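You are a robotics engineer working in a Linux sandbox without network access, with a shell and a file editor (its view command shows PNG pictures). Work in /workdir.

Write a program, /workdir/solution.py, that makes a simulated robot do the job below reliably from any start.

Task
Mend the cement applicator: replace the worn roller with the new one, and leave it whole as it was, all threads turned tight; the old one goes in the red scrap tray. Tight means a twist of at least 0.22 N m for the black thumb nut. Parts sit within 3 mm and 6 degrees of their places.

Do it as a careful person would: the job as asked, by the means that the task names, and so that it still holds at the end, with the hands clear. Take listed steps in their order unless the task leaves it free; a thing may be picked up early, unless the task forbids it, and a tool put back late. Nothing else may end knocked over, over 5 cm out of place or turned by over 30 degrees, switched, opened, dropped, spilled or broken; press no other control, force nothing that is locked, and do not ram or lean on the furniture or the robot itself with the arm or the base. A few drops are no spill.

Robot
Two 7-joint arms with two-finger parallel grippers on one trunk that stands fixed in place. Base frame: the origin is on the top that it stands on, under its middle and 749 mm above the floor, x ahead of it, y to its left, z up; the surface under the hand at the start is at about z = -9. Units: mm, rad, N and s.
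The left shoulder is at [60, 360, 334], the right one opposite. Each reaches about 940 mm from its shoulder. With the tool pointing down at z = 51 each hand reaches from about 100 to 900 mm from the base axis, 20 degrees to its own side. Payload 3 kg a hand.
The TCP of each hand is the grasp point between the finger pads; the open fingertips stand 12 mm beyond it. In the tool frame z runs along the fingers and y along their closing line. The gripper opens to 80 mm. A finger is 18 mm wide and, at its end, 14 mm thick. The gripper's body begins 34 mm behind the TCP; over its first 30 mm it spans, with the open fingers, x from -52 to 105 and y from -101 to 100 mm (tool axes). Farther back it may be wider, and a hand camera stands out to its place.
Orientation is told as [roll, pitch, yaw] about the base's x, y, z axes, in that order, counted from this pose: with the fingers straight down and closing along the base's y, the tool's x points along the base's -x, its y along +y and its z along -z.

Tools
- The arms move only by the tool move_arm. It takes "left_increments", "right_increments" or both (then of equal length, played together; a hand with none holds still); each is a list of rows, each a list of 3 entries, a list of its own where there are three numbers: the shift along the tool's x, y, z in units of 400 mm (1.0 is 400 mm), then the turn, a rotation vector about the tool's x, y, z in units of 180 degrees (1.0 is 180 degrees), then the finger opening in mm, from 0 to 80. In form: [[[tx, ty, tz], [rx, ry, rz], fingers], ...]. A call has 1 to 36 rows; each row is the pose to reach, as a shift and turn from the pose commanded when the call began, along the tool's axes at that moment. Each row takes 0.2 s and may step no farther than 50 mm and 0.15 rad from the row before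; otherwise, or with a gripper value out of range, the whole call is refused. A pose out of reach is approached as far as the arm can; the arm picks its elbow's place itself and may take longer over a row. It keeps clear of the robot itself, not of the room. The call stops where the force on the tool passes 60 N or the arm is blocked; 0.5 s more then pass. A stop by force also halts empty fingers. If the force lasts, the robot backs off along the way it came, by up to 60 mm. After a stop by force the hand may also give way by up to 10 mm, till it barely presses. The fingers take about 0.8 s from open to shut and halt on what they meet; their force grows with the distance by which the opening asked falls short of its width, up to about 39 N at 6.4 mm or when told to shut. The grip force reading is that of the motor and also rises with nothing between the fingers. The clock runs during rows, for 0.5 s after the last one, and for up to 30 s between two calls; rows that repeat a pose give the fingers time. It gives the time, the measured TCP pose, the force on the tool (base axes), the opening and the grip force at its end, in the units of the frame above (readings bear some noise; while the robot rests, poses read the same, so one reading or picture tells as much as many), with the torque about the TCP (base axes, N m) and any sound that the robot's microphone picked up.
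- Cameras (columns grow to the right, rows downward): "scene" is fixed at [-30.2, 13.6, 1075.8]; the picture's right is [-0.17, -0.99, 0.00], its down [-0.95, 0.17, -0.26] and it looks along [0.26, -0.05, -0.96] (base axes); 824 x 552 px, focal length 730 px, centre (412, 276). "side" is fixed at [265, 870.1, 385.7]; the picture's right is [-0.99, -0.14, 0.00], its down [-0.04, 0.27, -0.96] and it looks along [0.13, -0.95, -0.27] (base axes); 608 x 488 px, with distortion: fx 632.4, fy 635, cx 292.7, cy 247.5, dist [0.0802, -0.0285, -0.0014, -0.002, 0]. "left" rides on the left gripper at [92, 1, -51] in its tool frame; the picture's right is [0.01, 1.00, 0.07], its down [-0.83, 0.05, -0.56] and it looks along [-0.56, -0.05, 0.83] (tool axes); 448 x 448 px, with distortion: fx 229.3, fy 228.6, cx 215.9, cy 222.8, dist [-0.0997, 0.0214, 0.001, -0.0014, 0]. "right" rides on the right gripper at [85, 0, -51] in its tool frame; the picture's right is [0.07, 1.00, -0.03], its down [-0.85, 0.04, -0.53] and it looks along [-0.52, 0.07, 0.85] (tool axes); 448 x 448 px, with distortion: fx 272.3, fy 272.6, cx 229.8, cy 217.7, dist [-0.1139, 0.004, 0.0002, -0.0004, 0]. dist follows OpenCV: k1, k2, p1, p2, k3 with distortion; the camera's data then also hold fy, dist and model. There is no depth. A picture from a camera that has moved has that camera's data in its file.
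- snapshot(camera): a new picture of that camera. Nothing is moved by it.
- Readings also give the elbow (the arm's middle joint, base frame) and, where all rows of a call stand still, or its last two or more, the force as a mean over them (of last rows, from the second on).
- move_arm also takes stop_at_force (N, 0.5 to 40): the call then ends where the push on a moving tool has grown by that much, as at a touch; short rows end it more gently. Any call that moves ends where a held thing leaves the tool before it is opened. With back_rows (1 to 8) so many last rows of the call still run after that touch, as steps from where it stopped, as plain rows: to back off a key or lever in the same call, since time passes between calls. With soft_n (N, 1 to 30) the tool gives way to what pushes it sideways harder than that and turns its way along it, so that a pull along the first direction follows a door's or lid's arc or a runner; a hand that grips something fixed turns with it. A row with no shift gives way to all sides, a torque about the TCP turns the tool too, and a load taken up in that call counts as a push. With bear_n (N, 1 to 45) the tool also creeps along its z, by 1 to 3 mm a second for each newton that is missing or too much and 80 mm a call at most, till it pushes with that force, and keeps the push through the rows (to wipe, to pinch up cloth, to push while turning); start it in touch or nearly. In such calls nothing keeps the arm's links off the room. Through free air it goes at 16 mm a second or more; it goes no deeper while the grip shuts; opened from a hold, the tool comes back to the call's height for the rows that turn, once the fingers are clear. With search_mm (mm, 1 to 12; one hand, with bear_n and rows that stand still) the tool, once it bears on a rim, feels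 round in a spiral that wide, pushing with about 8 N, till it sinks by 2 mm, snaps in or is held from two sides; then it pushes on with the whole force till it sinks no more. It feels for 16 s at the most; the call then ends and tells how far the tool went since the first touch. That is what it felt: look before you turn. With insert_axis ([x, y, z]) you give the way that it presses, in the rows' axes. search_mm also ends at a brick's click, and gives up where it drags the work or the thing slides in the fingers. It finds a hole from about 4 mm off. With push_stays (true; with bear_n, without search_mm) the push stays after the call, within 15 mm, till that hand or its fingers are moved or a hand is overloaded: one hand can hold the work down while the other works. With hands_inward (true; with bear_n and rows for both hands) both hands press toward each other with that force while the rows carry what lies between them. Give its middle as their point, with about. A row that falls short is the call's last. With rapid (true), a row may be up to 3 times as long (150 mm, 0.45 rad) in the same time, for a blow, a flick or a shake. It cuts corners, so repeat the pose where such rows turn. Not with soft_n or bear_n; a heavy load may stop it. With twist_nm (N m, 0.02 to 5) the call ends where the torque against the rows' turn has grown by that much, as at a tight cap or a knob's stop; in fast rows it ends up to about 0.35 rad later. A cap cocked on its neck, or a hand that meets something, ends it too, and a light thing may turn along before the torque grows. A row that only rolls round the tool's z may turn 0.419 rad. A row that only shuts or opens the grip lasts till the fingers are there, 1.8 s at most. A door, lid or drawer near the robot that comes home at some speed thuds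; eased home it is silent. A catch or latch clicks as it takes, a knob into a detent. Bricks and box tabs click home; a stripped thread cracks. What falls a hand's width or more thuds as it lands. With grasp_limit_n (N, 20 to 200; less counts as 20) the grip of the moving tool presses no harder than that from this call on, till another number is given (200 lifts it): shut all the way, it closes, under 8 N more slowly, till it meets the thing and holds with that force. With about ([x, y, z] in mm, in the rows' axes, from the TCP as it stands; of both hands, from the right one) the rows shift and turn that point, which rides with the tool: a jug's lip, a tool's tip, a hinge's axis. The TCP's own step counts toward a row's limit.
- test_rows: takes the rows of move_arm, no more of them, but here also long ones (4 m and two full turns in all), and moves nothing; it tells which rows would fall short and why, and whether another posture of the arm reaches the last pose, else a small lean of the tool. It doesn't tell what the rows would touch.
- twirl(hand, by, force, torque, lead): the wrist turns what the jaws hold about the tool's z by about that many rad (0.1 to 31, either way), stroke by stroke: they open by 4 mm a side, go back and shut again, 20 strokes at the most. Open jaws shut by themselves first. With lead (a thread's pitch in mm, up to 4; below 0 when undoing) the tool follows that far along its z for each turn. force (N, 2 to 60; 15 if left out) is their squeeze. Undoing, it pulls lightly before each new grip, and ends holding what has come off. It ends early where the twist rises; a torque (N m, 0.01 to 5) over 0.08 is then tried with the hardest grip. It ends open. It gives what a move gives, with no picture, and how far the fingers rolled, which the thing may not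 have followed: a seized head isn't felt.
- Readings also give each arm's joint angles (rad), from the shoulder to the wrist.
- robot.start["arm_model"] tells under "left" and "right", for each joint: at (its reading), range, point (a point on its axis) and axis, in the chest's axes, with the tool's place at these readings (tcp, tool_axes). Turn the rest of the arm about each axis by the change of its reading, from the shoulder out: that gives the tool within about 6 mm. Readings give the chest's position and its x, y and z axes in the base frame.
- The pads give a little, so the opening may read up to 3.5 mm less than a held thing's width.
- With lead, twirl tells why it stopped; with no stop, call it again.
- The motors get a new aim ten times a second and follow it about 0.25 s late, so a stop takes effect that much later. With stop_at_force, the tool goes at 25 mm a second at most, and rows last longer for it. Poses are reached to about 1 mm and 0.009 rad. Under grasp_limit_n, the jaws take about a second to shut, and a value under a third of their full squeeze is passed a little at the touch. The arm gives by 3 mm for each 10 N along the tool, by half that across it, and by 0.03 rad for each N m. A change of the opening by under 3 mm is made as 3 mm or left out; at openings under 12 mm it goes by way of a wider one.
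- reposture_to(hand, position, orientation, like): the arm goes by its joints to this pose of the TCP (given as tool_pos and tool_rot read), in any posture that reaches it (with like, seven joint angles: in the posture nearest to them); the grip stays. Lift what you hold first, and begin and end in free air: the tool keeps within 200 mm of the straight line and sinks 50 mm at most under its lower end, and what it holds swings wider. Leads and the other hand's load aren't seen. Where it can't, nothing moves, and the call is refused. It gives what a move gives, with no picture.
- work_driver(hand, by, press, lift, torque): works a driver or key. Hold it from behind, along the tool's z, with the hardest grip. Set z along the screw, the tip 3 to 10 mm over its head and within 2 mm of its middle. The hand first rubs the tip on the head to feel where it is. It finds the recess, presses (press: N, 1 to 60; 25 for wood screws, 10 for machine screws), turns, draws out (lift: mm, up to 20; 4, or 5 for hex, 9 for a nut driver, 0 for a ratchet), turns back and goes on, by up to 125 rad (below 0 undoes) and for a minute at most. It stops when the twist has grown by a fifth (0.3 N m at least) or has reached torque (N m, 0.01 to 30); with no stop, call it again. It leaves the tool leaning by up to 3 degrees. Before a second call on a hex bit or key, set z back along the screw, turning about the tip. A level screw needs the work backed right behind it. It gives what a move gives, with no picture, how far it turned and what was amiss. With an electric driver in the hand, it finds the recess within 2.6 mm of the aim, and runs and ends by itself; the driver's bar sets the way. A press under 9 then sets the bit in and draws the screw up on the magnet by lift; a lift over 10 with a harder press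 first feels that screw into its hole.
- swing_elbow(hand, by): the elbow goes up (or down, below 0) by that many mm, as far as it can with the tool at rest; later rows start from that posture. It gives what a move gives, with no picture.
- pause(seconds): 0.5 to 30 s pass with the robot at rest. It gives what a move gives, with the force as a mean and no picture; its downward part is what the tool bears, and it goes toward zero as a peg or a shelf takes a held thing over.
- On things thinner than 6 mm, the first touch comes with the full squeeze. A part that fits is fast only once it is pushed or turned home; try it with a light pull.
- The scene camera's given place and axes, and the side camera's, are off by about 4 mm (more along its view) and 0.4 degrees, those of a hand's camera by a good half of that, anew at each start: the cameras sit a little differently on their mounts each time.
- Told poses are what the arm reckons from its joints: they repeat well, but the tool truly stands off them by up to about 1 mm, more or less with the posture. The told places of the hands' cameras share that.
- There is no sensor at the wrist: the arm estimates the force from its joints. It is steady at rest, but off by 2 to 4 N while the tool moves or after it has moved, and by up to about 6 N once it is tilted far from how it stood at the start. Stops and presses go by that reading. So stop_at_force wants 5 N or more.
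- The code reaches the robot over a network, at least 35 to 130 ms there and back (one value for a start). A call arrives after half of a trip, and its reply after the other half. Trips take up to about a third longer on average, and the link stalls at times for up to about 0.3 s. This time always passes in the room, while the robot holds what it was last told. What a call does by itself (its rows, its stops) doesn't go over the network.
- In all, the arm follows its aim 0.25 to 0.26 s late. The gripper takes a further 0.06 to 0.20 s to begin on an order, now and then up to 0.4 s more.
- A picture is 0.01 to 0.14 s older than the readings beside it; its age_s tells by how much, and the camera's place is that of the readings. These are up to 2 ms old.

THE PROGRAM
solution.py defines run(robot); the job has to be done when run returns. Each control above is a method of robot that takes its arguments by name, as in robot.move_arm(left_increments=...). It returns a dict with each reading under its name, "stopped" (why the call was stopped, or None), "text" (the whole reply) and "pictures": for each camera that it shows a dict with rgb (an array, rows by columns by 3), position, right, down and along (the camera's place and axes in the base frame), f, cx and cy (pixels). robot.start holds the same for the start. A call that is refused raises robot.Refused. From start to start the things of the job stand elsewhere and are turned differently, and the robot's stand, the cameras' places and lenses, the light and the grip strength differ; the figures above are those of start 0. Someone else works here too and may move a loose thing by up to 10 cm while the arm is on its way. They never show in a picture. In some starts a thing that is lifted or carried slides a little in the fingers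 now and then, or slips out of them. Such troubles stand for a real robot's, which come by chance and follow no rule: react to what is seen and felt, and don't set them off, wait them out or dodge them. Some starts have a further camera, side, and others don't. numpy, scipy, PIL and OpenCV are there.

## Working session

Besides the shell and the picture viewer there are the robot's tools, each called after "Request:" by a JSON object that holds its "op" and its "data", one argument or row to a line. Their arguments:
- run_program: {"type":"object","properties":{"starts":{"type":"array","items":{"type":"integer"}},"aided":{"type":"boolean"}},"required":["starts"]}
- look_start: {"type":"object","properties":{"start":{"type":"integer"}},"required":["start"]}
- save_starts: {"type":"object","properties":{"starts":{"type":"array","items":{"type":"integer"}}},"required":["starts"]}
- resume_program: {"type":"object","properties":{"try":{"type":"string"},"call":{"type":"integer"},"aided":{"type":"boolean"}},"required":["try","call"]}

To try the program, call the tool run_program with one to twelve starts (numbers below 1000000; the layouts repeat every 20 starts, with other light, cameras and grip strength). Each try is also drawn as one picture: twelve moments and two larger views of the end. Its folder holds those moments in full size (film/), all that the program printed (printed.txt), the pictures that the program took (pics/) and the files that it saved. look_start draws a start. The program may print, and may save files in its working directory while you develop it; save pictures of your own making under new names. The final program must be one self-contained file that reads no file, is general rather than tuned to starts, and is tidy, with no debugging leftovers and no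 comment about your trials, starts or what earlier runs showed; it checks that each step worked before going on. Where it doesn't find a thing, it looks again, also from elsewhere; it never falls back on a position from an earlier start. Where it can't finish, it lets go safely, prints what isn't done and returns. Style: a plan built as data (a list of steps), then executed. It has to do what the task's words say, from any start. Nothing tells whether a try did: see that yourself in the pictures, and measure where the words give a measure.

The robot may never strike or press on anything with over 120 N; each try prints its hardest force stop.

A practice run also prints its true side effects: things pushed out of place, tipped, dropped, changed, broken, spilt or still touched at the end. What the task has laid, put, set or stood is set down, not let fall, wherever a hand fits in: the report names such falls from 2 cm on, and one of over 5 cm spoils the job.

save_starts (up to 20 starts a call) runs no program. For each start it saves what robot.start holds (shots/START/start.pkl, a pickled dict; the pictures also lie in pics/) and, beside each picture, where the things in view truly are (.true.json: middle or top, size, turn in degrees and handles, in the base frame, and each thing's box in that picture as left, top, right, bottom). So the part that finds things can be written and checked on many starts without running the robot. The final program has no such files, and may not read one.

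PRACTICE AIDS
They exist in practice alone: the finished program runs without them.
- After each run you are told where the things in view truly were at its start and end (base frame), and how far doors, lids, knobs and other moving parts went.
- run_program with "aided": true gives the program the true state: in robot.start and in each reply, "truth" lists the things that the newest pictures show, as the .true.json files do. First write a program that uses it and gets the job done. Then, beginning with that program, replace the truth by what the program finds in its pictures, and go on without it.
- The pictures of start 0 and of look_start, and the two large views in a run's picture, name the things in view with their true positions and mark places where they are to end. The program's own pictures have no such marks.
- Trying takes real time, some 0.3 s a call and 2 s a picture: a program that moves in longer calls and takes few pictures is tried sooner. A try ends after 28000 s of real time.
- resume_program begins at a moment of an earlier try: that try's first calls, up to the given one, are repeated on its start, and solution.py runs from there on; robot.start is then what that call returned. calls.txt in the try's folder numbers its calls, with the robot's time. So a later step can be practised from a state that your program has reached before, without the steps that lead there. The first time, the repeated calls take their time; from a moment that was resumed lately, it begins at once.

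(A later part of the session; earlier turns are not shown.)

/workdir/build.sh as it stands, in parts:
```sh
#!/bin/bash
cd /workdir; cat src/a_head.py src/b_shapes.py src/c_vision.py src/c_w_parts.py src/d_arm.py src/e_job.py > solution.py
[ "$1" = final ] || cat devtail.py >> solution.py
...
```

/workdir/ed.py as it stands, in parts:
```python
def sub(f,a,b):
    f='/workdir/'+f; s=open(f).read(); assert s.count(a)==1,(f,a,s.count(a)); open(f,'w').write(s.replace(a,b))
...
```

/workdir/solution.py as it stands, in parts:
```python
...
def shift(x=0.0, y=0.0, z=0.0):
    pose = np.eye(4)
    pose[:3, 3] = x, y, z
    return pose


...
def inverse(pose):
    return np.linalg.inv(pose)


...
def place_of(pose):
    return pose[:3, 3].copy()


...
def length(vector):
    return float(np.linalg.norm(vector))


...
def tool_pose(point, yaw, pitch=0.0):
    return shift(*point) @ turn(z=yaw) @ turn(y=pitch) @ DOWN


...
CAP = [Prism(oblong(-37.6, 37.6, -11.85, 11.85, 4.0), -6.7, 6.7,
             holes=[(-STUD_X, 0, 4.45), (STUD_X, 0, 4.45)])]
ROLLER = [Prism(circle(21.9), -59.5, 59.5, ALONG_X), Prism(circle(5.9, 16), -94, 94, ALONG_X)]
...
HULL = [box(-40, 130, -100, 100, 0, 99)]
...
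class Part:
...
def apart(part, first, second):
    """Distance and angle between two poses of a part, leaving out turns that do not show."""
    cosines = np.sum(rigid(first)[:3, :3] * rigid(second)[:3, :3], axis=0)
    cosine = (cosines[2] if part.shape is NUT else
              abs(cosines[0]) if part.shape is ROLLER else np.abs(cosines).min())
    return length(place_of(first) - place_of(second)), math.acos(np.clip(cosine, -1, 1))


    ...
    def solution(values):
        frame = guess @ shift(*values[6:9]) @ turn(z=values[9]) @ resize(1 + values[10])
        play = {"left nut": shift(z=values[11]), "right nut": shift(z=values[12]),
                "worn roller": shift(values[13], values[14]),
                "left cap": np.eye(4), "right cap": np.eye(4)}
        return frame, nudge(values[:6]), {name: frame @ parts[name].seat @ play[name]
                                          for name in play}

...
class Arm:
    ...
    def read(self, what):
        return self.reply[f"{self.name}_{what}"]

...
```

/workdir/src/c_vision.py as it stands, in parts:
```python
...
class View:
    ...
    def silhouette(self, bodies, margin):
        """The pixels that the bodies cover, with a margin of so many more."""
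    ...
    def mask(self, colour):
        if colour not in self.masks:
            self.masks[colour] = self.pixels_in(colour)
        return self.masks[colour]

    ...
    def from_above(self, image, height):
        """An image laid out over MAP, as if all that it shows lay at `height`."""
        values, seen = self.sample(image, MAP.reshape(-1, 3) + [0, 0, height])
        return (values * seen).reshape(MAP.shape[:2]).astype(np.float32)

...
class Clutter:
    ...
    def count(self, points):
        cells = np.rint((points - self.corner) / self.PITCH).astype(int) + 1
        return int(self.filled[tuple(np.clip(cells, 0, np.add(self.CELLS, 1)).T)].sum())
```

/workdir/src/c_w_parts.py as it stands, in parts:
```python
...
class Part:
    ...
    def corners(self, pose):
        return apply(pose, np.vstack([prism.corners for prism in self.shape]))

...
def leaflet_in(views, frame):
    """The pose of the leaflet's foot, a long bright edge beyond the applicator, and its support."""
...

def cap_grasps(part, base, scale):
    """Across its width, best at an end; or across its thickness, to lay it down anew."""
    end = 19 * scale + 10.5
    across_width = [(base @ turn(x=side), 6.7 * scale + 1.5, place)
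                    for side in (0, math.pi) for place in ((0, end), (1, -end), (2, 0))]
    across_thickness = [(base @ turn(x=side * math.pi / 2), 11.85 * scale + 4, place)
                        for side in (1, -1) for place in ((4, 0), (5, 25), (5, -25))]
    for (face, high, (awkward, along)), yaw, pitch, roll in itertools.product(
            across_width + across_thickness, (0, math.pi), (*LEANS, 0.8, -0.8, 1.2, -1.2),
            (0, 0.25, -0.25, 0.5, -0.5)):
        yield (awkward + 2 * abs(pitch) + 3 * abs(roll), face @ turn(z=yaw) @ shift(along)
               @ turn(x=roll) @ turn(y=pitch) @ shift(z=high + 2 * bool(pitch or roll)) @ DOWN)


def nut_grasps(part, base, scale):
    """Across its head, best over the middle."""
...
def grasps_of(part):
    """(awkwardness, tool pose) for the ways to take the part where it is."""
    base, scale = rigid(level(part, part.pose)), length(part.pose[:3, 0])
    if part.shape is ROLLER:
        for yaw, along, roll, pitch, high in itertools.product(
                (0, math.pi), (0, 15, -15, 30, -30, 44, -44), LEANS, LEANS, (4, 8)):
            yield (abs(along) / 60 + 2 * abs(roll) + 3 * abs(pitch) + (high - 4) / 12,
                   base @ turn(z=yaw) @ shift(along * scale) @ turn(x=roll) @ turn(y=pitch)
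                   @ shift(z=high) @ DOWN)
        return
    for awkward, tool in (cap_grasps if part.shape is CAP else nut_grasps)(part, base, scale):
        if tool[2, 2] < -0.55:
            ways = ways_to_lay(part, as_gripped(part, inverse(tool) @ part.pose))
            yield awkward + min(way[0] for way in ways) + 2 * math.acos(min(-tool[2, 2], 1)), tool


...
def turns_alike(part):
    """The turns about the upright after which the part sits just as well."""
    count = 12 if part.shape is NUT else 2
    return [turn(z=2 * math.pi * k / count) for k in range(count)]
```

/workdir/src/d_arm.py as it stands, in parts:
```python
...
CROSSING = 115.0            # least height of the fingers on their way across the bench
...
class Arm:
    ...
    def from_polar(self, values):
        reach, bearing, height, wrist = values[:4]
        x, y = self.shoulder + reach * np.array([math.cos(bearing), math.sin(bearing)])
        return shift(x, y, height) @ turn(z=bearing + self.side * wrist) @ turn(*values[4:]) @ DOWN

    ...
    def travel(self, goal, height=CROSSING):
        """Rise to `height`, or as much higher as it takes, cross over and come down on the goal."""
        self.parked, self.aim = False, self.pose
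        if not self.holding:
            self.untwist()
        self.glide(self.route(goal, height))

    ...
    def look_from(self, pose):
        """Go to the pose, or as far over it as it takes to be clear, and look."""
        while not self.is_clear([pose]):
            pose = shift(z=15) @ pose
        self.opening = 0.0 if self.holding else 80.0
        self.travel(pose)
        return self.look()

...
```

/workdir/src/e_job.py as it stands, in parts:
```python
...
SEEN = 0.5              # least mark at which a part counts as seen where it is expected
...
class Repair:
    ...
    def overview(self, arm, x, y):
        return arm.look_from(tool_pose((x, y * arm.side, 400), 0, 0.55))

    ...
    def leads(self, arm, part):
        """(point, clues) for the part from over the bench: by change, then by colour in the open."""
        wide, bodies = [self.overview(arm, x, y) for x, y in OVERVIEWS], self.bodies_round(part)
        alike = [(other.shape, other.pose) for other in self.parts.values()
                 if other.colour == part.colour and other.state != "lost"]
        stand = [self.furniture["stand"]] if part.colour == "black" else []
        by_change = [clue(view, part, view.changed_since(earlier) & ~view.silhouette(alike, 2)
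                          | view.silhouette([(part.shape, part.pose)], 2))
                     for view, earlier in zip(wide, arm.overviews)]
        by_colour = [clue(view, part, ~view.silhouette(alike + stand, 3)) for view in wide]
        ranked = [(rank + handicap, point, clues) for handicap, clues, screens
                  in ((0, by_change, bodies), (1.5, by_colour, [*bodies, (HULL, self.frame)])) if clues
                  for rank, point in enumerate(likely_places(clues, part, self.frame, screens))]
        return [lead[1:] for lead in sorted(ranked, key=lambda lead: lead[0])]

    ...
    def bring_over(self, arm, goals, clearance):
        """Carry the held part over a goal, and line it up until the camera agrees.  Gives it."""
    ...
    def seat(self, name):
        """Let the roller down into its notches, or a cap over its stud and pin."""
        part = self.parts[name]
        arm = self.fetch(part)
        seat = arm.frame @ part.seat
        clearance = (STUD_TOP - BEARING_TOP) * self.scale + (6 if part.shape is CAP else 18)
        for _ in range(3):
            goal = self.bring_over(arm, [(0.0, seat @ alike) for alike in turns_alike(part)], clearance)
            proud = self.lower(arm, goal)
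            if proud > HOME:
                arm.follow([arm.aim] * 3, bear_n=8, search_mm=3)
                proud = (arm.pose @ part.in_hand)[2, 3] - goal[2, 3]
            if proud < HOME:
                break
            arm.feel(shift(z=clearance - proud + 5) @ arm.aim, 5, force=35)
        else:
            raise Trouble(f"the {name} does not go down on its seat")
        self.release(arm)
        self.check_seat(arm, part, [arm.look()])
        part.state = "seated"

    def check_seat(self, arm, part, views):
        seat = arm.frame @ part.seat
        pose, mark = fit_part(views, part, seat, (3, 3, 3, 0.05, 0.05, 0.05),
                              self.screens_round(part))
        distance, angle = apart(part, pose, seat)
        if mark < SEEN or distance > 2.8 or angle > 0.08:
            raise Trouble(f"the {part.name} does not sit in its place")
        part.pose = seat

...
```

```bash
cd /workdir && cat src/d_arm.py; cat devtail.py; cat ed.py; cat lg.sh
```

```text
# ---------------------------------------------------------------- arms

CROSSING = 115.0            # least height of the fingers on their way across the bench
LEAD = 1.25 / math.tau      # of the studs' thread, for each radian
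STROKE = 4 * math.pi / 3    # one turn of the wrist on a nut
ON, OFF = 1, -1             # the ways to turn a nut


class Arm:
    """One arm: moves to poses in the base frame, and keeps its newest readings."""

    WRIST_MIDDLE = -0.785

    def __init__(self, robot, name):
        self.robot, self.name, self.side = robot, name, SIDE[name]
        self.reply = robot.start
        self.shoulder = np.array([60.0, 360.0 * self.side])
        self.aim = self.pose
        self.opening = 80.0
        self.holding = None     # the part in the fingers
        self.parked = False
        self.obstacles = []     # the tall bodies that its routes keep clear of
        self.spots = []         # bare places on the bench to set things down
        self.overviews = []     # the views that those were found in
        self.eye = np.eye(4)    # the hand camera's true pose in its told one
        self.tint = None        # the bench's colour in that camera
        self.frame = None       # the applicator as this arm finds it

    def read(self, what):
        return self.reply[f"{self.name}_{what}"]

    @property
    def pose(self):
        pose = shift(*self.read("tool_pos"))
        pose[:3, :3] = Rotation.from_euler("xyz", self.read("tool_rot")).as_matrix()
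        return pose @ DOWN

    @property
    def width(self):
        return self.read("gripper_width")

    def polar(self, pose):
        """A pose as reach, bearing and height from the shoulder, wrist angle and lean."""
        dx, dy = pose[:2, 3] - self.shoulder
        bearing = math.atan2(dy, dx)
        _, _, qz, qw = Rotation.from_matrix((pose @ DOWN)[:3, :3]).as_quat()
        yaw = 2 * math.atan2(qz, qw)
        wrist = wrap(self.side * (yaw - bearing) - self.WRIST_MIDDLE) + self.WRIST_MIDDLE
        lean = rotation_of(turn(z=-yaw) @ pose @ DOWN)
        return np.array([math.hypot(dx, dy), bearing, pose[2, 3], wrist, *lean])

    def from_polar(self, values):
        reach, bearing, height, wrist = values[:4]
        x, y = self.shoulder + reach * np.array([math.cos(bearing), math.sin(bearing)])
        return shift(x, y, height) @ turn(z=bearing + self.side * wrist) @ turn(*values[4:]) @ DOWN

    def strain(self, pose):
        """How ill a pose suits the arm; infinite where it plainly cannot be reached."""
        wrist = self.polar(pose)[3]
        span = length(apply(pose, [0, 0, -207]) - [*self.shoulder, 334])
        if abs(wrist - self.WRIST_MIDDLE) > 2.75 or not 235 < span < 790:
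            return math.inf
        return 0.08 * wrist ** 2 + max(0.0, 300 - span) / 25

    def line(self, start, goal, pace):
        """Poses along a straight line, `pace` mm apart."""
        way = inverse(start) @ goal
        six = np.r_[place_of(way), rotation_of(way)]
        count = max(1, math.ceil(length(six[:3]) / pace), math.ceil(length(six[3:]) / 0.1))
        return [start @ nudge(six * k / count) for k in range(1, count + 1)]

    def arc(self, start, goal):
        """Poses that swing round the shoulder, keep the wrist in its range and ease in and out."""
        first, last = self.polar(start), self.polar(goal)
        change = last - first
        far = length([change[0], change[1] * max(first[0], last[0]), change[2]])
        angle = abs(change[1] + self.side * change[3]) + length(change[4:])
        count = max(1, math.ceil(far / 28), math.ceil(angle / 0.09))
        shares = (1 - np.cos(np.linspace(0, math.pi, count + 1)[1:])) / 2
        return [self.from_polar(first + share * change) for share in shares]

    def rows(self, poses):
        rows, rotation = [], np.zeros(3)
        for step in (inverse(self.aim) @ pose for pose in poses):
            short_way = rotation_of(step) / math.pi
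            long_way = short_way * (1 - 2 / max(length(short_way), 1e-9))
            rotation = min(short_way, long_way, key=lambda way: length(way - rotation))
            rows.append([(place_of(step) / 400).tolist(), rotation.tolist(), float(self.opening)])
        return {f"{self.name}_increments": rows}

    def follow(self, poses, **options):
        """Go through the poses, passing over any out of reach; gives the reason for a stop."""
        link = []
        while poses:
            ahead = link + poses
            batch = ahead[:math.ceil(len(ahead) / math.ceil(len(ahead) / 36))]
            self.reply = self.robot.move_arm(**self.rows(batch), **options)
            stopped = self.reply["stopped"] or ""
            short = remoteness(batch[-1], self.pose) > 4
            self.aim = self.pose if short or stopped else batch[-1]
            if self.holding and ("left the tool" in stopped or self.width < 8):
                part, self.holding = self.holding, None
                part.state = "lost"
                raise Trouble(f"the {part.name} slipped out of the fingers")
            if stopped:
                return stopped
            if not short:
                link, poses = [], ahead[len(batch):]
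                continue
            poses = poses[np.argmin([remoteness(self.aim, pose) for pose in poses[:36]]) + 3:]
            if not poses or remoteness(self.aim, poses[0]) > 150:
                break
            link = self.line(self.aim, poses[0], 25)[:-1]
        return ""

    def glide(self, poses):
        """Go through free air."""
        stopped = self.follow(poses + poses[-1:])
        if stopped:
            self.follow([self.aim] * 4)
            raise Trouble(f"the {self.name} arm was stopped: {stopped}")

    def over(self, pose, height):
        """A pose over the given one, at `height` or more and clear of the arm's own foot."""
        values = self.polar(pose)
        values[0], values[2] = max(values[0], 335.0), max(values[2], height)
        return self.from_polar(values)

    def is_clear(self, poses):
        points = gripper_skin(80)
        if self.holding:
            points = np.vstack([points, self.holding.corners(self.holding.in_hand)])
        swept = np.vstack([apply(pose, points) for pose in poses])
        return gap_between(swept, self.obstacles) > 15

    def route(self, goal, height):
        for height in np.arange(height, 430, 12):
            up, over = self.over(self.aim, height), self.over(goal, height)
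            crossing = self.arc(up, over)
            if self.is_clear(crossing):
                break
        return self.arc(self.aim, up) + crossing + self.arc(over, goal)

    def travel(self, goal, height=CROSSING):
        """Rise to `height`, or as much higher as it takes, cross over and come down on the goal."""
        self.parked, self.aim = False, self.pose
        if not self.holding:
            self.untwist()
        self.glide(self.route(goal, height))

    def untwist(self):
        """If the upper arm has wound itself up, unwind it high over the bench; gives whether."""
        joints = self.read("joint angles")
        if abs(joints[2]) < 1.3:
            return False
        bearing = self.polar(self.aim)[1]
        self.glide(self.route(self.from_polar([420, bearing, 420, 0, 0, 0, 0]), CROSSING))
        try:
            self.reply = self.robot.reposture_to(
                hand=self.name, position=self.read("tool_pos"), orientation=self.read("tool_rot"),
                like=[-self.side * bearing, -0.4, 0, 2.2, 0, 1.3, 0])
        except self.robot.Refused:
            return False
        self.aim = self.pose
        return True

    def reaches(self, *stations):
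        """Whether the arm can travel to the first pose and go straight on through the others."""
        poses = self.route(stations[0], CROSSING)
        poses = poses[::-max(3, len(poses) // 26 + 1)][::-1]
        for start, goal in zip(stations, stations[1:]):
            poses += self.line(start, goal, 40)
        return "fall short" not in self.robot.test_rows(**self.rows(poses))["text"]

    def settle(self, goal):
        """Go straight to a goal near by, and take out what the joints leave over."""
        if remoteness(self.aim, goal) < 60:
            self.glide(self.line(self.aim, goal, 15))
        for _ in range(2):
            left_over = inverse(self.pose) @ goal
            distance, angle = length(place_of(left_over)), length(rotation_of(left_over))
            if distance > 6 or angle > 0.06:
                raise Trouble(f"the {self.name} arm does not get there")
            if distance < 0.35 and angle < 0.005:
                break
            self.glide([self.aim @ left_over])
            self.aim = goal

    def feel(self, goal, near, pace=3.0, force=6.0):
        """Go straight for the goal until something is touched; gives whether it came that near."""
        left = length(place_of(goal) - place_of(self.pose))
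        for _ in range(4):
            stopped = self.follow(self.line(self.aim, goal, pace), stop_at_force=force)
            before, left = left, length(place_of(goal) - place_of(self.pose))
            if not stopped or left < near or before - left < 0.7:
                break
            pace = min(pace, 1.0)
        return left < near or not stopped and left < 5

    def rise(self, height):
        self.glide(self.line(self.aim, shift(z=height) @ self.aim, 12))

    def set_jaws(self, opening, force=200):
        self.opening = min(opening, 80.0)
        self.follow([self.aim] * 3, grasp_limit_n=force)

    def let_go(self, wider):
        self.holding = None
        self.set_jaws(self.width + wider)

    def stroke_yaw(self, point, way):
        """The yaw from which a stroke that way round keeps to the middle of the wrist's range."""
        bearing = self.polar(tool_pose(point, 0))[1]
        return bearing + self.side * self.WRIST_MIDDLE + way * STROKE / 2

    def screw(self, angle, pace, about=None, **options):
        """Turn the hand along an upright thread; gives the reason if it was stopped."""
        axis = tool_pose(place_of(self.aim) if about is None else about, 0)
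        angles = np.linspace(0, angle, math.ceil(abs(angle) / pace) + 1)[1:]
        return self.follow([axis @ turn(z=part) @ shift(z=part * LEAD) @ inverse(axis) @ self.aim
                            for part in angles], **options)

    def roll_to(self, goal):
        """Stand the hand on the goal's axis, and roll it there the way that the wrist allows."""
        angle = self.side * (self.polar(self.aim) - self.polar(goal))[3]
        upright = goal @ turn(z=-angle)
        if length((upright - self.aim) @ [10, 10, 10, 1]) > 1:
            self.glide(self.line(self.aim, upright, 3))
        self.glide([self.aim @ turn(z=part) for part in np.linspace(0, angle, 15)])

    def look(self):
        picture = self.robot.snapshot(camera=self.name)["pictures"][self.name]
        view = View(picture, self.eye, gripper(self.pose, self.width), self.tint)
        self.tint = view.tint
        return view

    def look_from(self, pose):
        """Go to the pose, or as far over it as it takes to be clear, and look."""
        while not self.is_clear([pose]):
            pose = shift(z=15) @ pose
        self.opening = 0.0 if self.holding else 80.0
        self.travel(pose)
        return self.look()

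    def park(self):
        if not self.parked:
            self.travel(tool_pose((330, 620 * self.side, 330), 0), CROSSING if self.obstacles else 400)
            self.parked = True




# ======== development logging (not part of the final program)
import pickle, time, functools, traceback, sys
np.set_printoptions(suppress=True, precision=2, linewidth=200)
_LOG = open('log.txt', 'w', buffering=1); _S = dict(clock=0, n=0, truth=None, depth=0, calls=0, tests=0)
def _log(*a): print(f"{_S['clock']:7.1f} c{_S['calls']} v{_S['n']}" + '  ' * _S['depth'], *a, file=_LOG)
def _p(T):
    if T is None: return 'None'
    R = rigid(T); return f"{place_of(T)} y{heading_of(R)*57.3:.1f} zx{math.degrees(math.asin(np.clip(R[2,0],-1,1))):.1f} zy{math.degrees(math.asin(np.clip(R[2,1],-1,1))):.1f}"
def _f(x):
    if isinstance(x, (Part, Arm)): return x.name
    if isinstance(x, np.ndarray): return _p(x) if x.shape == (4, 4) else str(x)
    if isinstance(x, float): return f'{x:.2f}'
    if isinstance(x, (str, int, bool, np.bool_)): return str(x)
    if isinstance(x, tuple) and len(x) < 4: return '(' + ','.join(_f(y) for y in x) + ')'
    return '.'
def _true(part, pose):
    key = part.name if 'roller' in part.name else part.name.split()[1]
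    c = [t for t in _S['truth'] or [] if key in t['name'] and 'centre' in t]
    if not c or pose is None: return ''
    t = min(c, key=lambda t: length(place_of(pose) - t['centre']))
    return f"TRUE {t['centre']} y{t['yaw']} t{t['tilt']} err {place_of(pose)-t['centre']}"
def _wrap(cls, name, post=None):
    fn = getattr(cls, name)
    @functools.wraps(fn)
    def w(self, *a, **k):
        _log('>', name, *[_f(x) for x in a], k or ''); _S['depth'] += 1
        try: r = fn(self, *a, **k)
        except Exception as e:
            _S['depth'] -= 1; _log('!', name, repr(e)); raise
        _S['depth'] -= 1
        x = post(self, *a) if post else ''
        if x or r is not None: _log('<', name, _f(r), x)
        return r
    setattr(cls, name, w)
_fit = fit_part
def fit_part(views, part, *a, **k):
    r = _fit(views, part, *a, **k); _S.setdefault('marks', []).append(round(float(r[1]), 2)); return r
def _marks():
    m = _S.pop('marks', [0]); return f'marks n{len(m)} max{max(m)} last{m[-1]}'
for _n in ('pick', 'fetch', 'run_down', 'give_up', 'bring_over', 'release', 'set_down', 'spin_off', 'start_nut', 'tray_is_below', 'is_in_tray', 'recover', 'draw_out'): _wrap(Repair, _n)
_wrap(Repair, 'examine'); _wrap(Repair, 'search', lambda s, part: f'{_p(part.pose)} {_true(part, part.pose)}')
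for _n in ('confirm', 'go_to_nut'): _wrap(Repair, _n, lambda s, arm, part, *a: f'{_p(part.pose)} t{57.3*tilt_of(part, part.pose if part.pose is not None else np.eye(4)):.0f} {_marks()} {_true(part, part.pose)}')
_wrap(Repair, 'check_seat', lambda s, arm, part, *a: f'{_f(apart(part, part.pose, arm.frame @ part.seat))} {_marks()} {_true(part, part.pose)}')
_wrap(Repair, 'best_pose', lambda s, *a: f"tests {_S['tests']}")
_wrap(Repair, 'choose_spots', lambda s, arm, *a: str(np.array(arm.spots)[:,:2].tolist()))
_wrap(Repair, 'map_the_bench', lambda s: _f(s.furniture['leaflet'][1]) + f" {420*length(s.furniture['leaflet'][1][:3,0]):.0f}")
PLAN[2] = (Repair.map_the_bench,)
_lp = likely_places
def likely_places(*a):
    r = _lp(*a); _log('places', np.array(r[:4]).round().tolist()); return r
_ti = tin_in
def tin_in(*a):
    r = _ti(*a); _log('tin', r[0] is not None and (place_of(r[0]), np.diag(r[0])), r[1], [t['centre'] for t in _S['truth'] or [] if ' tin' in t['name']]); return r
_wo = ways_out
def ways_out(*a):
    r = _wo(*a); _log('ways', np.array(r[:4]).round().tolist()); return r
_wrap(Repair, 'find_tray', lambda s, *a: _f(s.tray))
_wrap(Repair, 'lower', lambda s, arm, *a: f"F{arm.read('wrist_force')} {_p(arm.pose)}")
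_wrap(Repair, 'measure_in_hand', lambda s, arm: f"{_p(DOWN @ arm.holding.in_hand)} w{arm.width} {_marks()} {_true(arm.holding, arm.pose @ arm.holding.in_hand)}")
_look = Arm.look
def _look2(self):
    v = _look(self); _S['n'] += 1; pic = dict(_S['pic']); pic['rgb'] = cv2.imencode('.png', pic['rgb'])[1]
    R = _S['repair']
    pickle.dump(dict(pic=pic, eye=self.eye, tool=self.pose, width=self.width, tint=self.tint, hand=self.name, truth=_S['truth'], frame=self.frame, holding=self.holding and self.holding.name,
                     parts={n: (p.state, p.pose, p.in_hand) for n, p in R.parts.items()}), _VIEWS); _VIEWS.flush()
    return v
Arm.look = _look2; _VIEWS = open('views.pkl', 'wb')
class _Robot:
    def __init__(s, r): s.r = r; s.start = r.start; s.Refused = r.Refused
    def __getattr__(s, name):
        def call(**k):
            r = getattr(s.r, name)(**k); _S['clock'] = r.get('clock', _S['clock']); _S['calls'] += 1
            if name == 'snapshot': _S['truth'] = r.get('truth'); _S['pic'] = r['pictures'][k['camera']]
            elif name == 'test_rows':
                _S['tests'] += 1
                if 'short' in r['text']: print(_S['calls'], r['text'], file=open('reach.txt', 'a'))
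            else:
                x = ' | '.join(l for l in r['text'].split('\n') if not l.startswith(('left_', 'right_', 'chest', 'clock', 'stops so far')) and 'joints allow' not in l)
                x = x.replace("the force on the tool changed by as much as was asked; the commanded pose now lies on the row's line, as far along as the tool got", 'touch')
                h = k.get('hand') or ('left' if 'left_increments' in k else 'right')
                if x or name != 'move_arm' or max(map(abs, r[h+'_wrist_force'])) > 12: _log('#', name, {a: b for a, b in k.items() if 'incr' not in a and a not in ('position', 'orientation', 'like')}, x, r[h+'_tool_pos'], r[h+'_wrist_force'], r[h+'_gripper_width'], 'j', np.array(r[h+'_joint angles'])[[0,2,6]])
            return r
        return call
_co = carry_out
def carry_out(repair, step):
    _S['repair'] = repair; _log('STEP', describe(step), f'cpu {time.process_time():.0f}')
    print(_S['calls'], describe(step), pickle.dumps(dict(frame=repair.frame, tray=repair.tray, foot=repair.furniture.get('leaflet', (0, None))[1], parts={n: (p.state, p.pose, p.in_hand) for n, p in repair.parts.items()},
          arms={n: {k: getattr(a, k) for k in ('opening', 'parked', 'eye', 'tint', 'frame')} for n, a in repair.arms.items()})).hex(), file=open('states.txt', 'a'))
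    return _co(repair, step)
_run = run
_RESUME = None
def run(robot):
    robot = _Robot(robot)
    if _RESUME:
        robot.start = robot.pause(seconds=0.5); del PLAN[:_RESUME[0]]; st = pickle.loads(bytes.fromhex(_RESUME[1])); _S['calls'] += _RESUME[2]; init = Repair.__init__
        def init2(s, r):
            init(s, r); s.frame, s.tray = st['frame'], st['tray']
            for n, v in st['parts'].items(): s.parts[n].state, s.parts[n].pose, s.parts[n].in_hand = v
            s.furniture = dict(stand=(STAND, shift(z=s.floor)), leaflet=(LEAFLET, st['foot']), tray=(tray_walls(s.tray[1]), s.tray[0]))
            for n, v in st['arms'].items(): s.arms[n].__dict__.update(v); s.arms[n].obstacles = [(HULL, s.frame), (LEAFLET, st['foot'])]
        Repair.__init__ = init2
    _run(robot); _log('END')

def sub(f,a,b):
    f='/workdir/'+f; s=open(f).read(); assert s.count(a)==1,(f,a,s.count(a)); open(f,'w').write(s.replace(a,b))
def cut(f,a,b,new):
    f='/workdir/'+f; s=open(f).read(); i=s.index(a); j=s.index(b,i+1) if b else len(s); open(f,'w').write(s[:i]+new+s[j:])
#!/bin/bash
# lg.sh RUN [from-regex] [lines]
grep -v ' > ' /workdir/runs/$1/log.txt | sed -n "/${2:-STEP}/,\$p" | sed 's/  */ /g; s/the commanded pose is now the measured one//; s/ (left hand)//; s/ (right hand)//; s/stop_at_force/saf/' | cut -c1-${W:-200} | head -${3:-40}
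```

```bash
cd /workdir && ls runs | tail -50 | tr '\n' ' '; W=230 ./lg.sh 020_start43 'STEP seat new roller' 70
```

```text
017_start1 017_start12 017_start13 017_start14 017_start15 017_start16 017_start19 017_start6 017_start7 017_start9 018_start12 018_start13 018_start14 018_start15 018_start16 018_start19 018_start7 018_start9 019_start21 019_start26 019_start27 019_start29 019_start30 019_start32 019_start33 019_start34 019_start35 019_start36 019_start38 019_start39 020_start40 020_start41 020_start42 020_start43 020_start44 020_start45 020_start48 020_start50 020_start51 020_start53 020_start55 020_start57 021_start32 021_start38 021_start41 021_start42 021_start51 021_start57 022_start57 023_start57  731.5 c322 v96 STEP seat new roller cpu 58
 747.4 c330 v99 < best_pose (left,[490.09 249.46 21.11] y113.3 zx0.0 zy0.0) tests 9
 761.6 c336 v102 < choose_spots . [[560.0, 415.0], [352.5, 490.0], [395.0, 490.0], [417.5, 490.0]]
 768.0 c338 v103 < confirm . [489.48 249.41 17.09] y-66.5 zx-0.0 zy-0.0 t0 marks n3 max0.81 last0.81 
 775.9 c344 v104 < confirm . [489.63 249.35 17.04] y-66.6 zx-0.1 zy-0.0 t0 marks n1 max0.72 last0.72 
 780.8 c347 v105 < measure_in_hand True [ 0.67 0.17 -4.66] y-0.0 zx-0.6 zy-0.0 w44.3 marks n1 max0.86 last0.86 
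 780.8 c347 v105 < pick left 
 780.8 c347 v105 < fetch left 
 780.8 c348 v105 < best_pose (left,[325.95 29.38 58.32] y83.5 zx-0.6 zy0.0) tests 10
 785.3 c350 v106 < measure_in_hand True [ 0.48 0.37 -5.04] y-0.1 zx-0.6 zy-0.0 w44.3 marks n1 max0.79 last0.79 
 787.4 c353 v107 < measure_in_hand True [ 0.4 0.27 -4.67] y-0.1 zx-0.8 zy-0.0 w44.3 marks n1 max0.77 last0.77 
 787.4 c353 v107 < bring_over [326.03 28.64 53.67] y-96.5 zx-0.0 zy0.0 
 794.0 c354 v107 # move_arm {'saf': 6.0} stopped in row 28: touch [326.4, 29.2, 62.0] [0.5, 2.0, -4.1] 44.3 j [ 0.3 0.49 -0.44]
 797.2 c356 v107 # move_arm {'saf': 6.0} stopped in row 8: touch [325.9, 29.9, 59.1] [-0.7, 0.4, -4.3] 44.3 j [ 0.3 0.49 -0.44]
 797.2 c356 v107 < lower 0.76 F[-0.7, 0.4, -4.3] [325.9 29.9 59.1] y83.7 zx-1.0 zy-0.2
 801.1 c359 v108 ! check_seat Trouble('the new roller does not sit in its place')
 809.6 c366 v111 < best_pose (left,[326.41 29.54 58.41] y83.7 zx-0.3 zy0.0) tests 11
 825.8 c372 v114 < choose_spots . [[552.5, 295.0], [560.0, 400.0], [360.0, 490.0]]
 832.9 c374 v115 < confirm . [326.11 31.31 54.41] y-96.3 zx0.3 zy-0.2 t0 marks n3 max0.88 last0.88 
 842.9 c382 v116 < confirm . [326.17 32.2 54.35] y-96.2 zx0.3 zy-0.2 t0 marks n1 max0.71 last0.71 
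 848.0 c385 v117 < measure_in_hand True [ 2.42 0.28 -5.01] y-0.2 zx-0.9 zy-0.0 w44.3 marks n5 max0.8 last0.8 
 848.0 c385 v117 < pick left 
 848.0 c385 v117 < fetch left 
 848.0 c386 v117 < best_pose (left,[326.03 31.16 58.64] y83.7 zx-0.9 zy0.0) tests 12
 850.2 c388 v118 < measure_in_hand True [ 2.33 -0.14 -5.14] y-0.2 zx-0.8 zy-0.0 w44.3 marks n1 max0.81 last0.81 
 853.3 c392 v119 < measure_in_hand True [ 2.65 -0.07 -5.29] y-0.3 zx-0.9 zy-0.0 w44.3 marks n1 max0.8 last0.8 
 853.3 c392 v119 < bring_over [326.03 28.64 53.67] y-96.5 zx0.0 zy-0.0 
 862.1 c394 v119 # move_arm {'saf': 6.0} stopped in row 10: touch [326.1, 31.4, 58.6] [-2.0, 1.3, -1.2] 44.3 j [ 0.27 0.51 -0.41]
 862.1 c394 v119 < lower -0.32 F[-2.0, 1.3, -1.2] [326.1 31.4 58.6] y83.5 zx-0.6 zy0.0
 865.8 c397 v120 < check_seat . (0.00,0.00) marks n1 max0.88 last0.88 
 865.8 c397 v120 STEP seat left cap cpu 71
 875.4 c404 v123 < best_pose (left,[438.78 208.83 9.9 ] y-179.5 zx-0.0 zy0.0) tests 13
 887.7 c410 v126 < choose_spots . [[532.5, 285.0], [325.0, 177.5], [227.5, 65.0], [432.5, 452.5]]
 893.2 c412 v127 < confirm . [408.17 208.09 1.49] y-179.6 zx-0.0 zy-0.0 t0 marks n2 max0.96 last0.96 
 903.4 c420 v128 < confirm . [407.92 208.33 1.5 ] y-179.8 zx-0.0 zy-0.0 t0 marks n1 max0.9 last0.9 
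 908.1 c423 v129 < measure_in_hand True [-30.65 0.08 -8.72] y180.0 zx-0.5 zy0.0 w24.5 marks n1 max0.96 last0.96 
 908.1 c423 v129 < pick left 
 908.1 c423 v129 < fetch left 
 908.1 c424 v129 < best_pose (left,[304.17 108.3 76.67] y-6.5 zx0.5 zy0.0) tests 14
 918.2 c427 v130 < measure_in_hand True [-30.07 -0.27 -9.04] y179.9 zx-0.7 zy-0.0 w24.5 marks n1 max0.94 last0.94 
 921.3 c431 v131 < measure_in_hand True [-30.07 0.4 -8.78] y179.9 zx-0.6 zy-0.0 w24.5 marks n1 max0.9 last0.9 
 921.3 c431 v131 < bring_over [334.69 104.77 68.21] y-6.5 zx-0.0 zy-0.0 
 924.8 c432 v131 # move_arm {'saf': 6.0} stopped in row 14: touch [304.7, 109.0, 90.1] [-1.2, 2.4, -3.4] 24.5 j [ 0.25 0.53 -2.38]
 929.9 c434 v131 # move_arm {'saf': 6.0} stopped in row 9: touch [304.9, 108.2, 76.9] [-0.2, 1.7, -2.8] 24.5 j [ 0.26 0.49 -2.29]
 929.9 c434 v131 < lower 0.25 F[-0.2, 1.7, -2.8] [304.9 108.2 76.9] y-6.2 zx0.5 zy0.1
 933.5 c437 v132 < check_seat . (0.00,0.00) marks n1 max0.88 last0.88 
 933.5 c437 v132 STEP seat right cap cpu 75
 950.9 c446 v135 < best_pose (right,[ 467.25 -404.79 9.91] y-149.9 zx-0.0 zy0.0) tests 15
 962.8 c452 v138 < choose_spots . [[160.0, -55.0], [207.5, -75.0], [425.0, -140.0], [227.5, 52.5]]
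 969.8 c454 v139 < confirm . [ 441.07 -419.9 1.5 ] y-150.0 zx-0.0 zy-0.0 t0 marks n2 max0.92 last0.92 
 979.8 c462 v140 < confirm . [ 441.03 -420.34 1.53] y-149.7 zx-0.0 zy-0.0 t0 marks n1 max0.75 last0.75 
 984.5 c465 v141 < measure_in_hand True [-30.64 -0.7 -8.19] y-179.7 zx-0.4 zy0.0 w24.5 marks n1 max0.94 last0.94 
 984.5 c465 v141 < pick right 
 984.5 c465 v141 < fetch right 
 984.5 c466 v141 < best_pose (right,[287.05 -44.77 76.27] y-6.8 zx0.4 zy0.0) tests 16
 992.2 c468 v142 < measure_in_hand True [-31.21 -0.26 -9.72] y-179.6 zx-3.1 zy0.0 w24.5 marks n1 max0.92 last0.92 
 995.6 c472 v143 < measure_in_hand True [-30.58 -0.29 -9.69] y-179.6 zx-3.0 zy0.0 w24.5 marks n1 max0.89 last0.89 
 995.6 c472 v143 < bring_over [317.76 -47.71 68.24] y-6.4 zx0.0 zy-0.0 
 1002.4 c474 v143 # move_arm {'saf': 6.0} stopped in row 8: touch [286.8, -44.4, 77.2] [-0.9, 1.8, -2.7] 24.5 j [ 0.33 0.53 -1.66]
 1002.4 c474 v143 < lower 0.86 F[-0.9, 1.8, -2.7] [286.8 -44.4 77.2] y-6.6 zx3.1 zy0.1
 1006.1 c477 v144 < check_seat . (0.00,0.00) marks n1 max0.9 last0.9 
 1006.1 c477 v144 STEP screw on right nut cpu 79
 1045.2 c492 v150 places [[166.0, 66.0, 11.0], [190.0, 30.0, 35.0]]
 1051.5 c495 v151 # move_arm {} right hand out of reach, approached as far as the arm can: row 5 (row 5: the arm would meet the other arm; short by 18.0 mm and 0.017 rad) [206.4, 146.2, 220.0] [-2.6, 2.2, -1.2] 80.0 j [0.39 1.06 0
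 1052.4 c496 v151 # move_arm {} right hand out of reach, approached as far as the arm can: row 1 (row 1: the arm would meet the other arm; short by 15.0 mm and 0.017 rad) [206.6, 145.9, 220.4] [-2.6, 2.3, -0.9] 80.0 j [0.38 1.06 0
 1053.5 c498 v152 # move_arm {} right hand out of reach, approached as far as the arm can: row 2 (row 2: the arm would meet the other arm; short by 7.0 mm and 0.017 rad) [202.2, 144.7, 220.1] [-1.5, 3.2, -2.1] 80.0 j [0.38 1.07 0.
 1054.8 c499 v152 # move_arm {} right hand out of reach, approached as far as the arm can: row 3 (row 3: the arm would meet the other arm; short by 12.0 mm and 0.017 rad) [160.8, 127.6, 220.5] [-0.6, 2.4, -0.6] 80.0 j [0.36 1.13 0
 1055.5 c500 v152 # move_arm {} right hand out of reach, approached as far as the arm can: row 1 (row 1: the arm would meet the other arm; short by 24.0 mm and 0.035 rad) [160.8, 127.7, 220.4] [-0.7, 2.5, -0.7] 80.0 j [0.36 1.13 0
 1071.1 c507 v156 < examine . [160.11 70.56 4.35] y87.9 zx0.0 zy-0.0 t0 marks n72 max0.96 last0.95 
 1071.1 c507 v156 < search . 
```

```bash
cd /workdir && cp -r src src_v7 && python3 - <<'E'
from ed import *
sub('src/e_job.py','''        distance, angle = apart(part, pose, seat)
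        if mark < SEEN or distance > 2.8 or angle > 0.08:
''','''        offset = place_of(inverse(seat) @ pose)
        if part.shape is ROLLER:    # endwise it is hard to measure, and the bearings hold it
            offset[0] /= 2
        if mark < SEEN or length(offset) > 2.8 or apart(part, pose, seat)[1] > 0.08:
''')
E
./build.sh final; awk 'length>100{print FILENAME": "FNR": "$0}' src/*.py; python3 -m pyflakes solution.py 2>&1 | head; python3 - <<'E'
import ast,re
s=open('/workdir/solution.py').read(); t=ast.parse(s)
names=set()
for n in ast.walk(t):
    if isinstance(n,(ast.FunctionDef,ast.ClassDef)): names.add(n.name)
    if isinstance(n,ast.Name) and isinstance(n.ctx,ast.Store): names.add(n.id)
    if isinstance(n,ast.Attribute) and isinstance(n.ctx,ast.Store): names.add(n.attr)
for n in sorted(names):
    if len(re.findall(r'\b'+n+r'\b',s))<2: print('unused',n)
# unused args / locals per function
for f in ast.walk(t):
    if isinstance(f,ast.FunctionDef):
        loads={n.id for n in ast.walk(f) if isinstance(n,ast.Name) and isinstance(n.ctx,ast.Load)}
        st={n.id for n in ast.walk(f) if isinstance(n,ast.Name) and isinstance(n.ctx,ast.Store)}|{a.arg for a in f.args.args}
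        u=st-loads-{'_'}
        if u: print(f.name,u)
E
```

```text
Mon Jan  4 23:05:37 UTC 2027
src/c_vision.py: 134:         offsets = steps[2:-2] + 0.25 * (after - before) / np.maximum(2 * here - before - after, 1e-3)
src/c_w_parts.py: 198:         guesses = [shift(*way) @ pose for pose in best[::3] for way in jump * np.r_[np.eye(3), -np.eye(3)]]
src/c_w_parts.py: 297:     layout = np.mean([view.from_above(~(view.mask("smooth") | view.silhouette(others, 4)), floor + 128)
src/d_arm.py: 247:             self.travel(tool_pose((330, 620 * self.side, 330), 0), CROSSING if self.obstacles else 400)
src/e_job.py: 69:         return [arm.look_from(arm.from_polar([max(reach, 290), bearing, height + 100, wrist, 0, 0, 0]))
src/e_job.py: 98:         """(point, clues) for the part from over the bench: by change, then by colour in the open."""
src/e_job.py: 108:                   in ((0, by_change, bodies), (1.5, by_colour, [*bodies, (HULL, self.frame)])) if clues
src/e_job.py: 256:         """Slide a hemmed-in part into the open, with the fingertips on top; gives whether it could."""
src/e_job.py: 325:         """Lift the gripped part: a loose roller the way that the hand came, all else straight up."""
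src/e_job.py: 399:         goals = [(awkward + 0.04 * clutter.count(part.corners(goal)), goal) for awkward, goal in goals
src/e_job.py: 519:             foot, support = leaflet_in([self.overview(arm, x, y) for y in (-200, 0, 230)], self.frame)
src/e_job.py: 598:             goal = self.bring_over(arm, [(0.0, seat @ alike) for alike in turns_alike(part)], clearance)
python3.13: No module named pyflakes
cap_grasps {'part'}
line {'self'}
overview {'self'}
views_over {'self'}
views_beside {'self'}
measure_in_hand {'self'}
lower {'self'}
release {'self'}
```

```bash
cd /workdir && python3 - <<'E'
from ed import *
sub('src/c_vision.py','''        offsets = steps[2:-2] + 0.25 * (after - before) / np.maximum(2 * here - before - after, 1e-3)
''','''        sharpness = np.maximum(2 * here - before - after, 1e-3)
        offsets = steps[2:-2] + 0.25 * (after - before) / sharpness
''')
sub('src/c_w_parts.py','''        guesses = [shift(*way) @ pose for pose in best[::3] for way in jump * np.r_[np.eye(3), -np.eye(3)]]
''','''        guesses = [shift(*way) @ pose
                   for pose in best[::3] for way in jump * np.r_[np.eye(3), -np.eye(3)]]
''')
sub('src/c_w_parts.py','''    layout = np.mean([view.from_above(~(view.mask("smooth") | view.silhouette(others, 4)), floor + 128)
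                      for view in views], axis=0)
''','''    layout = np.mean([view.from_above(~(view.mask("smooth") | view.silhouette(others, 4)),
                                      floor + 128) for view in views], axis=0)
''')
sub('src/d_arm.py','''            self.travel(tool_pose((330, 620 * self.side, 330), 0), CROSSING if self.obstacles else 400)
''','''            aside = tool_pose((330, 620 * self.side, 330), 0)
            self.travel(aside, CROSSING if self.obstacles else 400)
''')
sub('src/e_job.py','''        return [arm.look_from(arm.from_polar([max(reach, 290), bearing, height + 100, wrist, 0, 0, 0]))
                for wrist in (1.2, -0.5, -2.2)]
''','''        over = max(reach, 290), bearing, height + 100
        return [arm.look_from(arm.from_polar([*over, wrist, 0, 0, 0]))
                for wrist in (1.2, -0.5, -2.2)]
''')
sub('src/e_job.py','''"""(point, clues) for the part from over the bench: by change, then by colour in the open."""''','''"""(point, clues) for the part: by what has changed, then by its colour in the open."""''')
sub('src/e_job.py','''        ranked = [(rank + handicap, point, clues) for handicap, clues, screens
                  in ((0, by_change, bodies), (1.5, by_colour, [*bodies, (HULL, self.frame)])) if clues
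''','''        kinds = (0, by_change, bodies), (1.5, by_colour, [*bodies, (HULL, self.frame)])
        ranked = [(rank + handicap, point, clues) for handicap, clues, screens in kinds if clues
''')
sub('src/e_job.py','''"""Slide a hemmed-in part into the open, with the fingertips on top; gives whether it could."""''','''"""Slide a hemmed-in part into the open under the fingertips; gives whether it could."""''')
sub('src/e_job.py','''"""Lift the gripped part: a loose roller the way that the hand came, all else straight up."""''','''"""Lift the gripped part: a loose roller the way the hand came, all else straight up."""''')
sub('src/e_job.py','''        goals = [(awkward + 0.04 * clutter.count(part.corners(goal)), goal) for awkward, goal in goals
                 if gap''','''        goals = [(awkward + 0.04 * clutter.count(part.corners(goal)), goal)
                 for awkward, goal in goals
                 if gap''')
sub('src/e_job.py','''            foot, support = leaflet_in([self.overview(arm, x, y) for y in (-200, 0, 230)], self.frame)
''','''            views = [self.overview(arm, x, y) for y in (-200, 0, 230)]
            foot, support = leaflet_in(views, self.frame)
''')
sub('src/e_job.py','''        seat = arm.frame @ part.seat
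        clearance =''','''        seats = [(0.0, arm.frame @ part.seat @ alike) for alike in turns_alike(part)]
        clearance =''')
sub('src/e_job.py','''self.bring_over(arm, [(0.0, seat @ alike) for alike in turns_alike(part)], clearance)''','''self.bring_over(arm, seats, clearance)''')
sub('src/c_w_parts.py','def cap_grasps(part, base, scale):','def cap_grasps(base, scale):')
sub('src/c_w_parts.py','''    for awkward, tool in (cap_grasps if part.shape is CAP else nut_grasps)(part, base, scale):
''','''    grasps = cap_grasps(base, scale) if part.shape is CAP else nut_grasps(part, base, scale)
    for awkward, tool in grasps:
''')
E
./build.sh final; awk 'length>100{print FILENAME": "FNR": "$0}' src/*.py; grep -n "seat = \|seat @" src/e_job.py; tail -c 400 solution.py; grep -n "open(\|pickle\|truth" solution.py
```

```text
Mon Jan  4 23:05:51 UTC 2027
422:        seat = arm.frame @ nut.seat
598:        seats = [(0.0, arm.frame @ part.seat @ alike) for alike in turns_alike(part)]
616:        seat = arm.frame @ part.seat
        print(f"{describe(step)}: {error}")
    return False


def run(robot):
    repair = Repair(robot)
    for number, step in enumerate(PLAN):
        if not carry_out(repair, step):
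            repair.give_up()
            print("Not done:", "; ".join(describe(step) for step in PLAN[number:]))
            return
    print("The applicator is mended, and the worn roller is in the scrap tray.")
```

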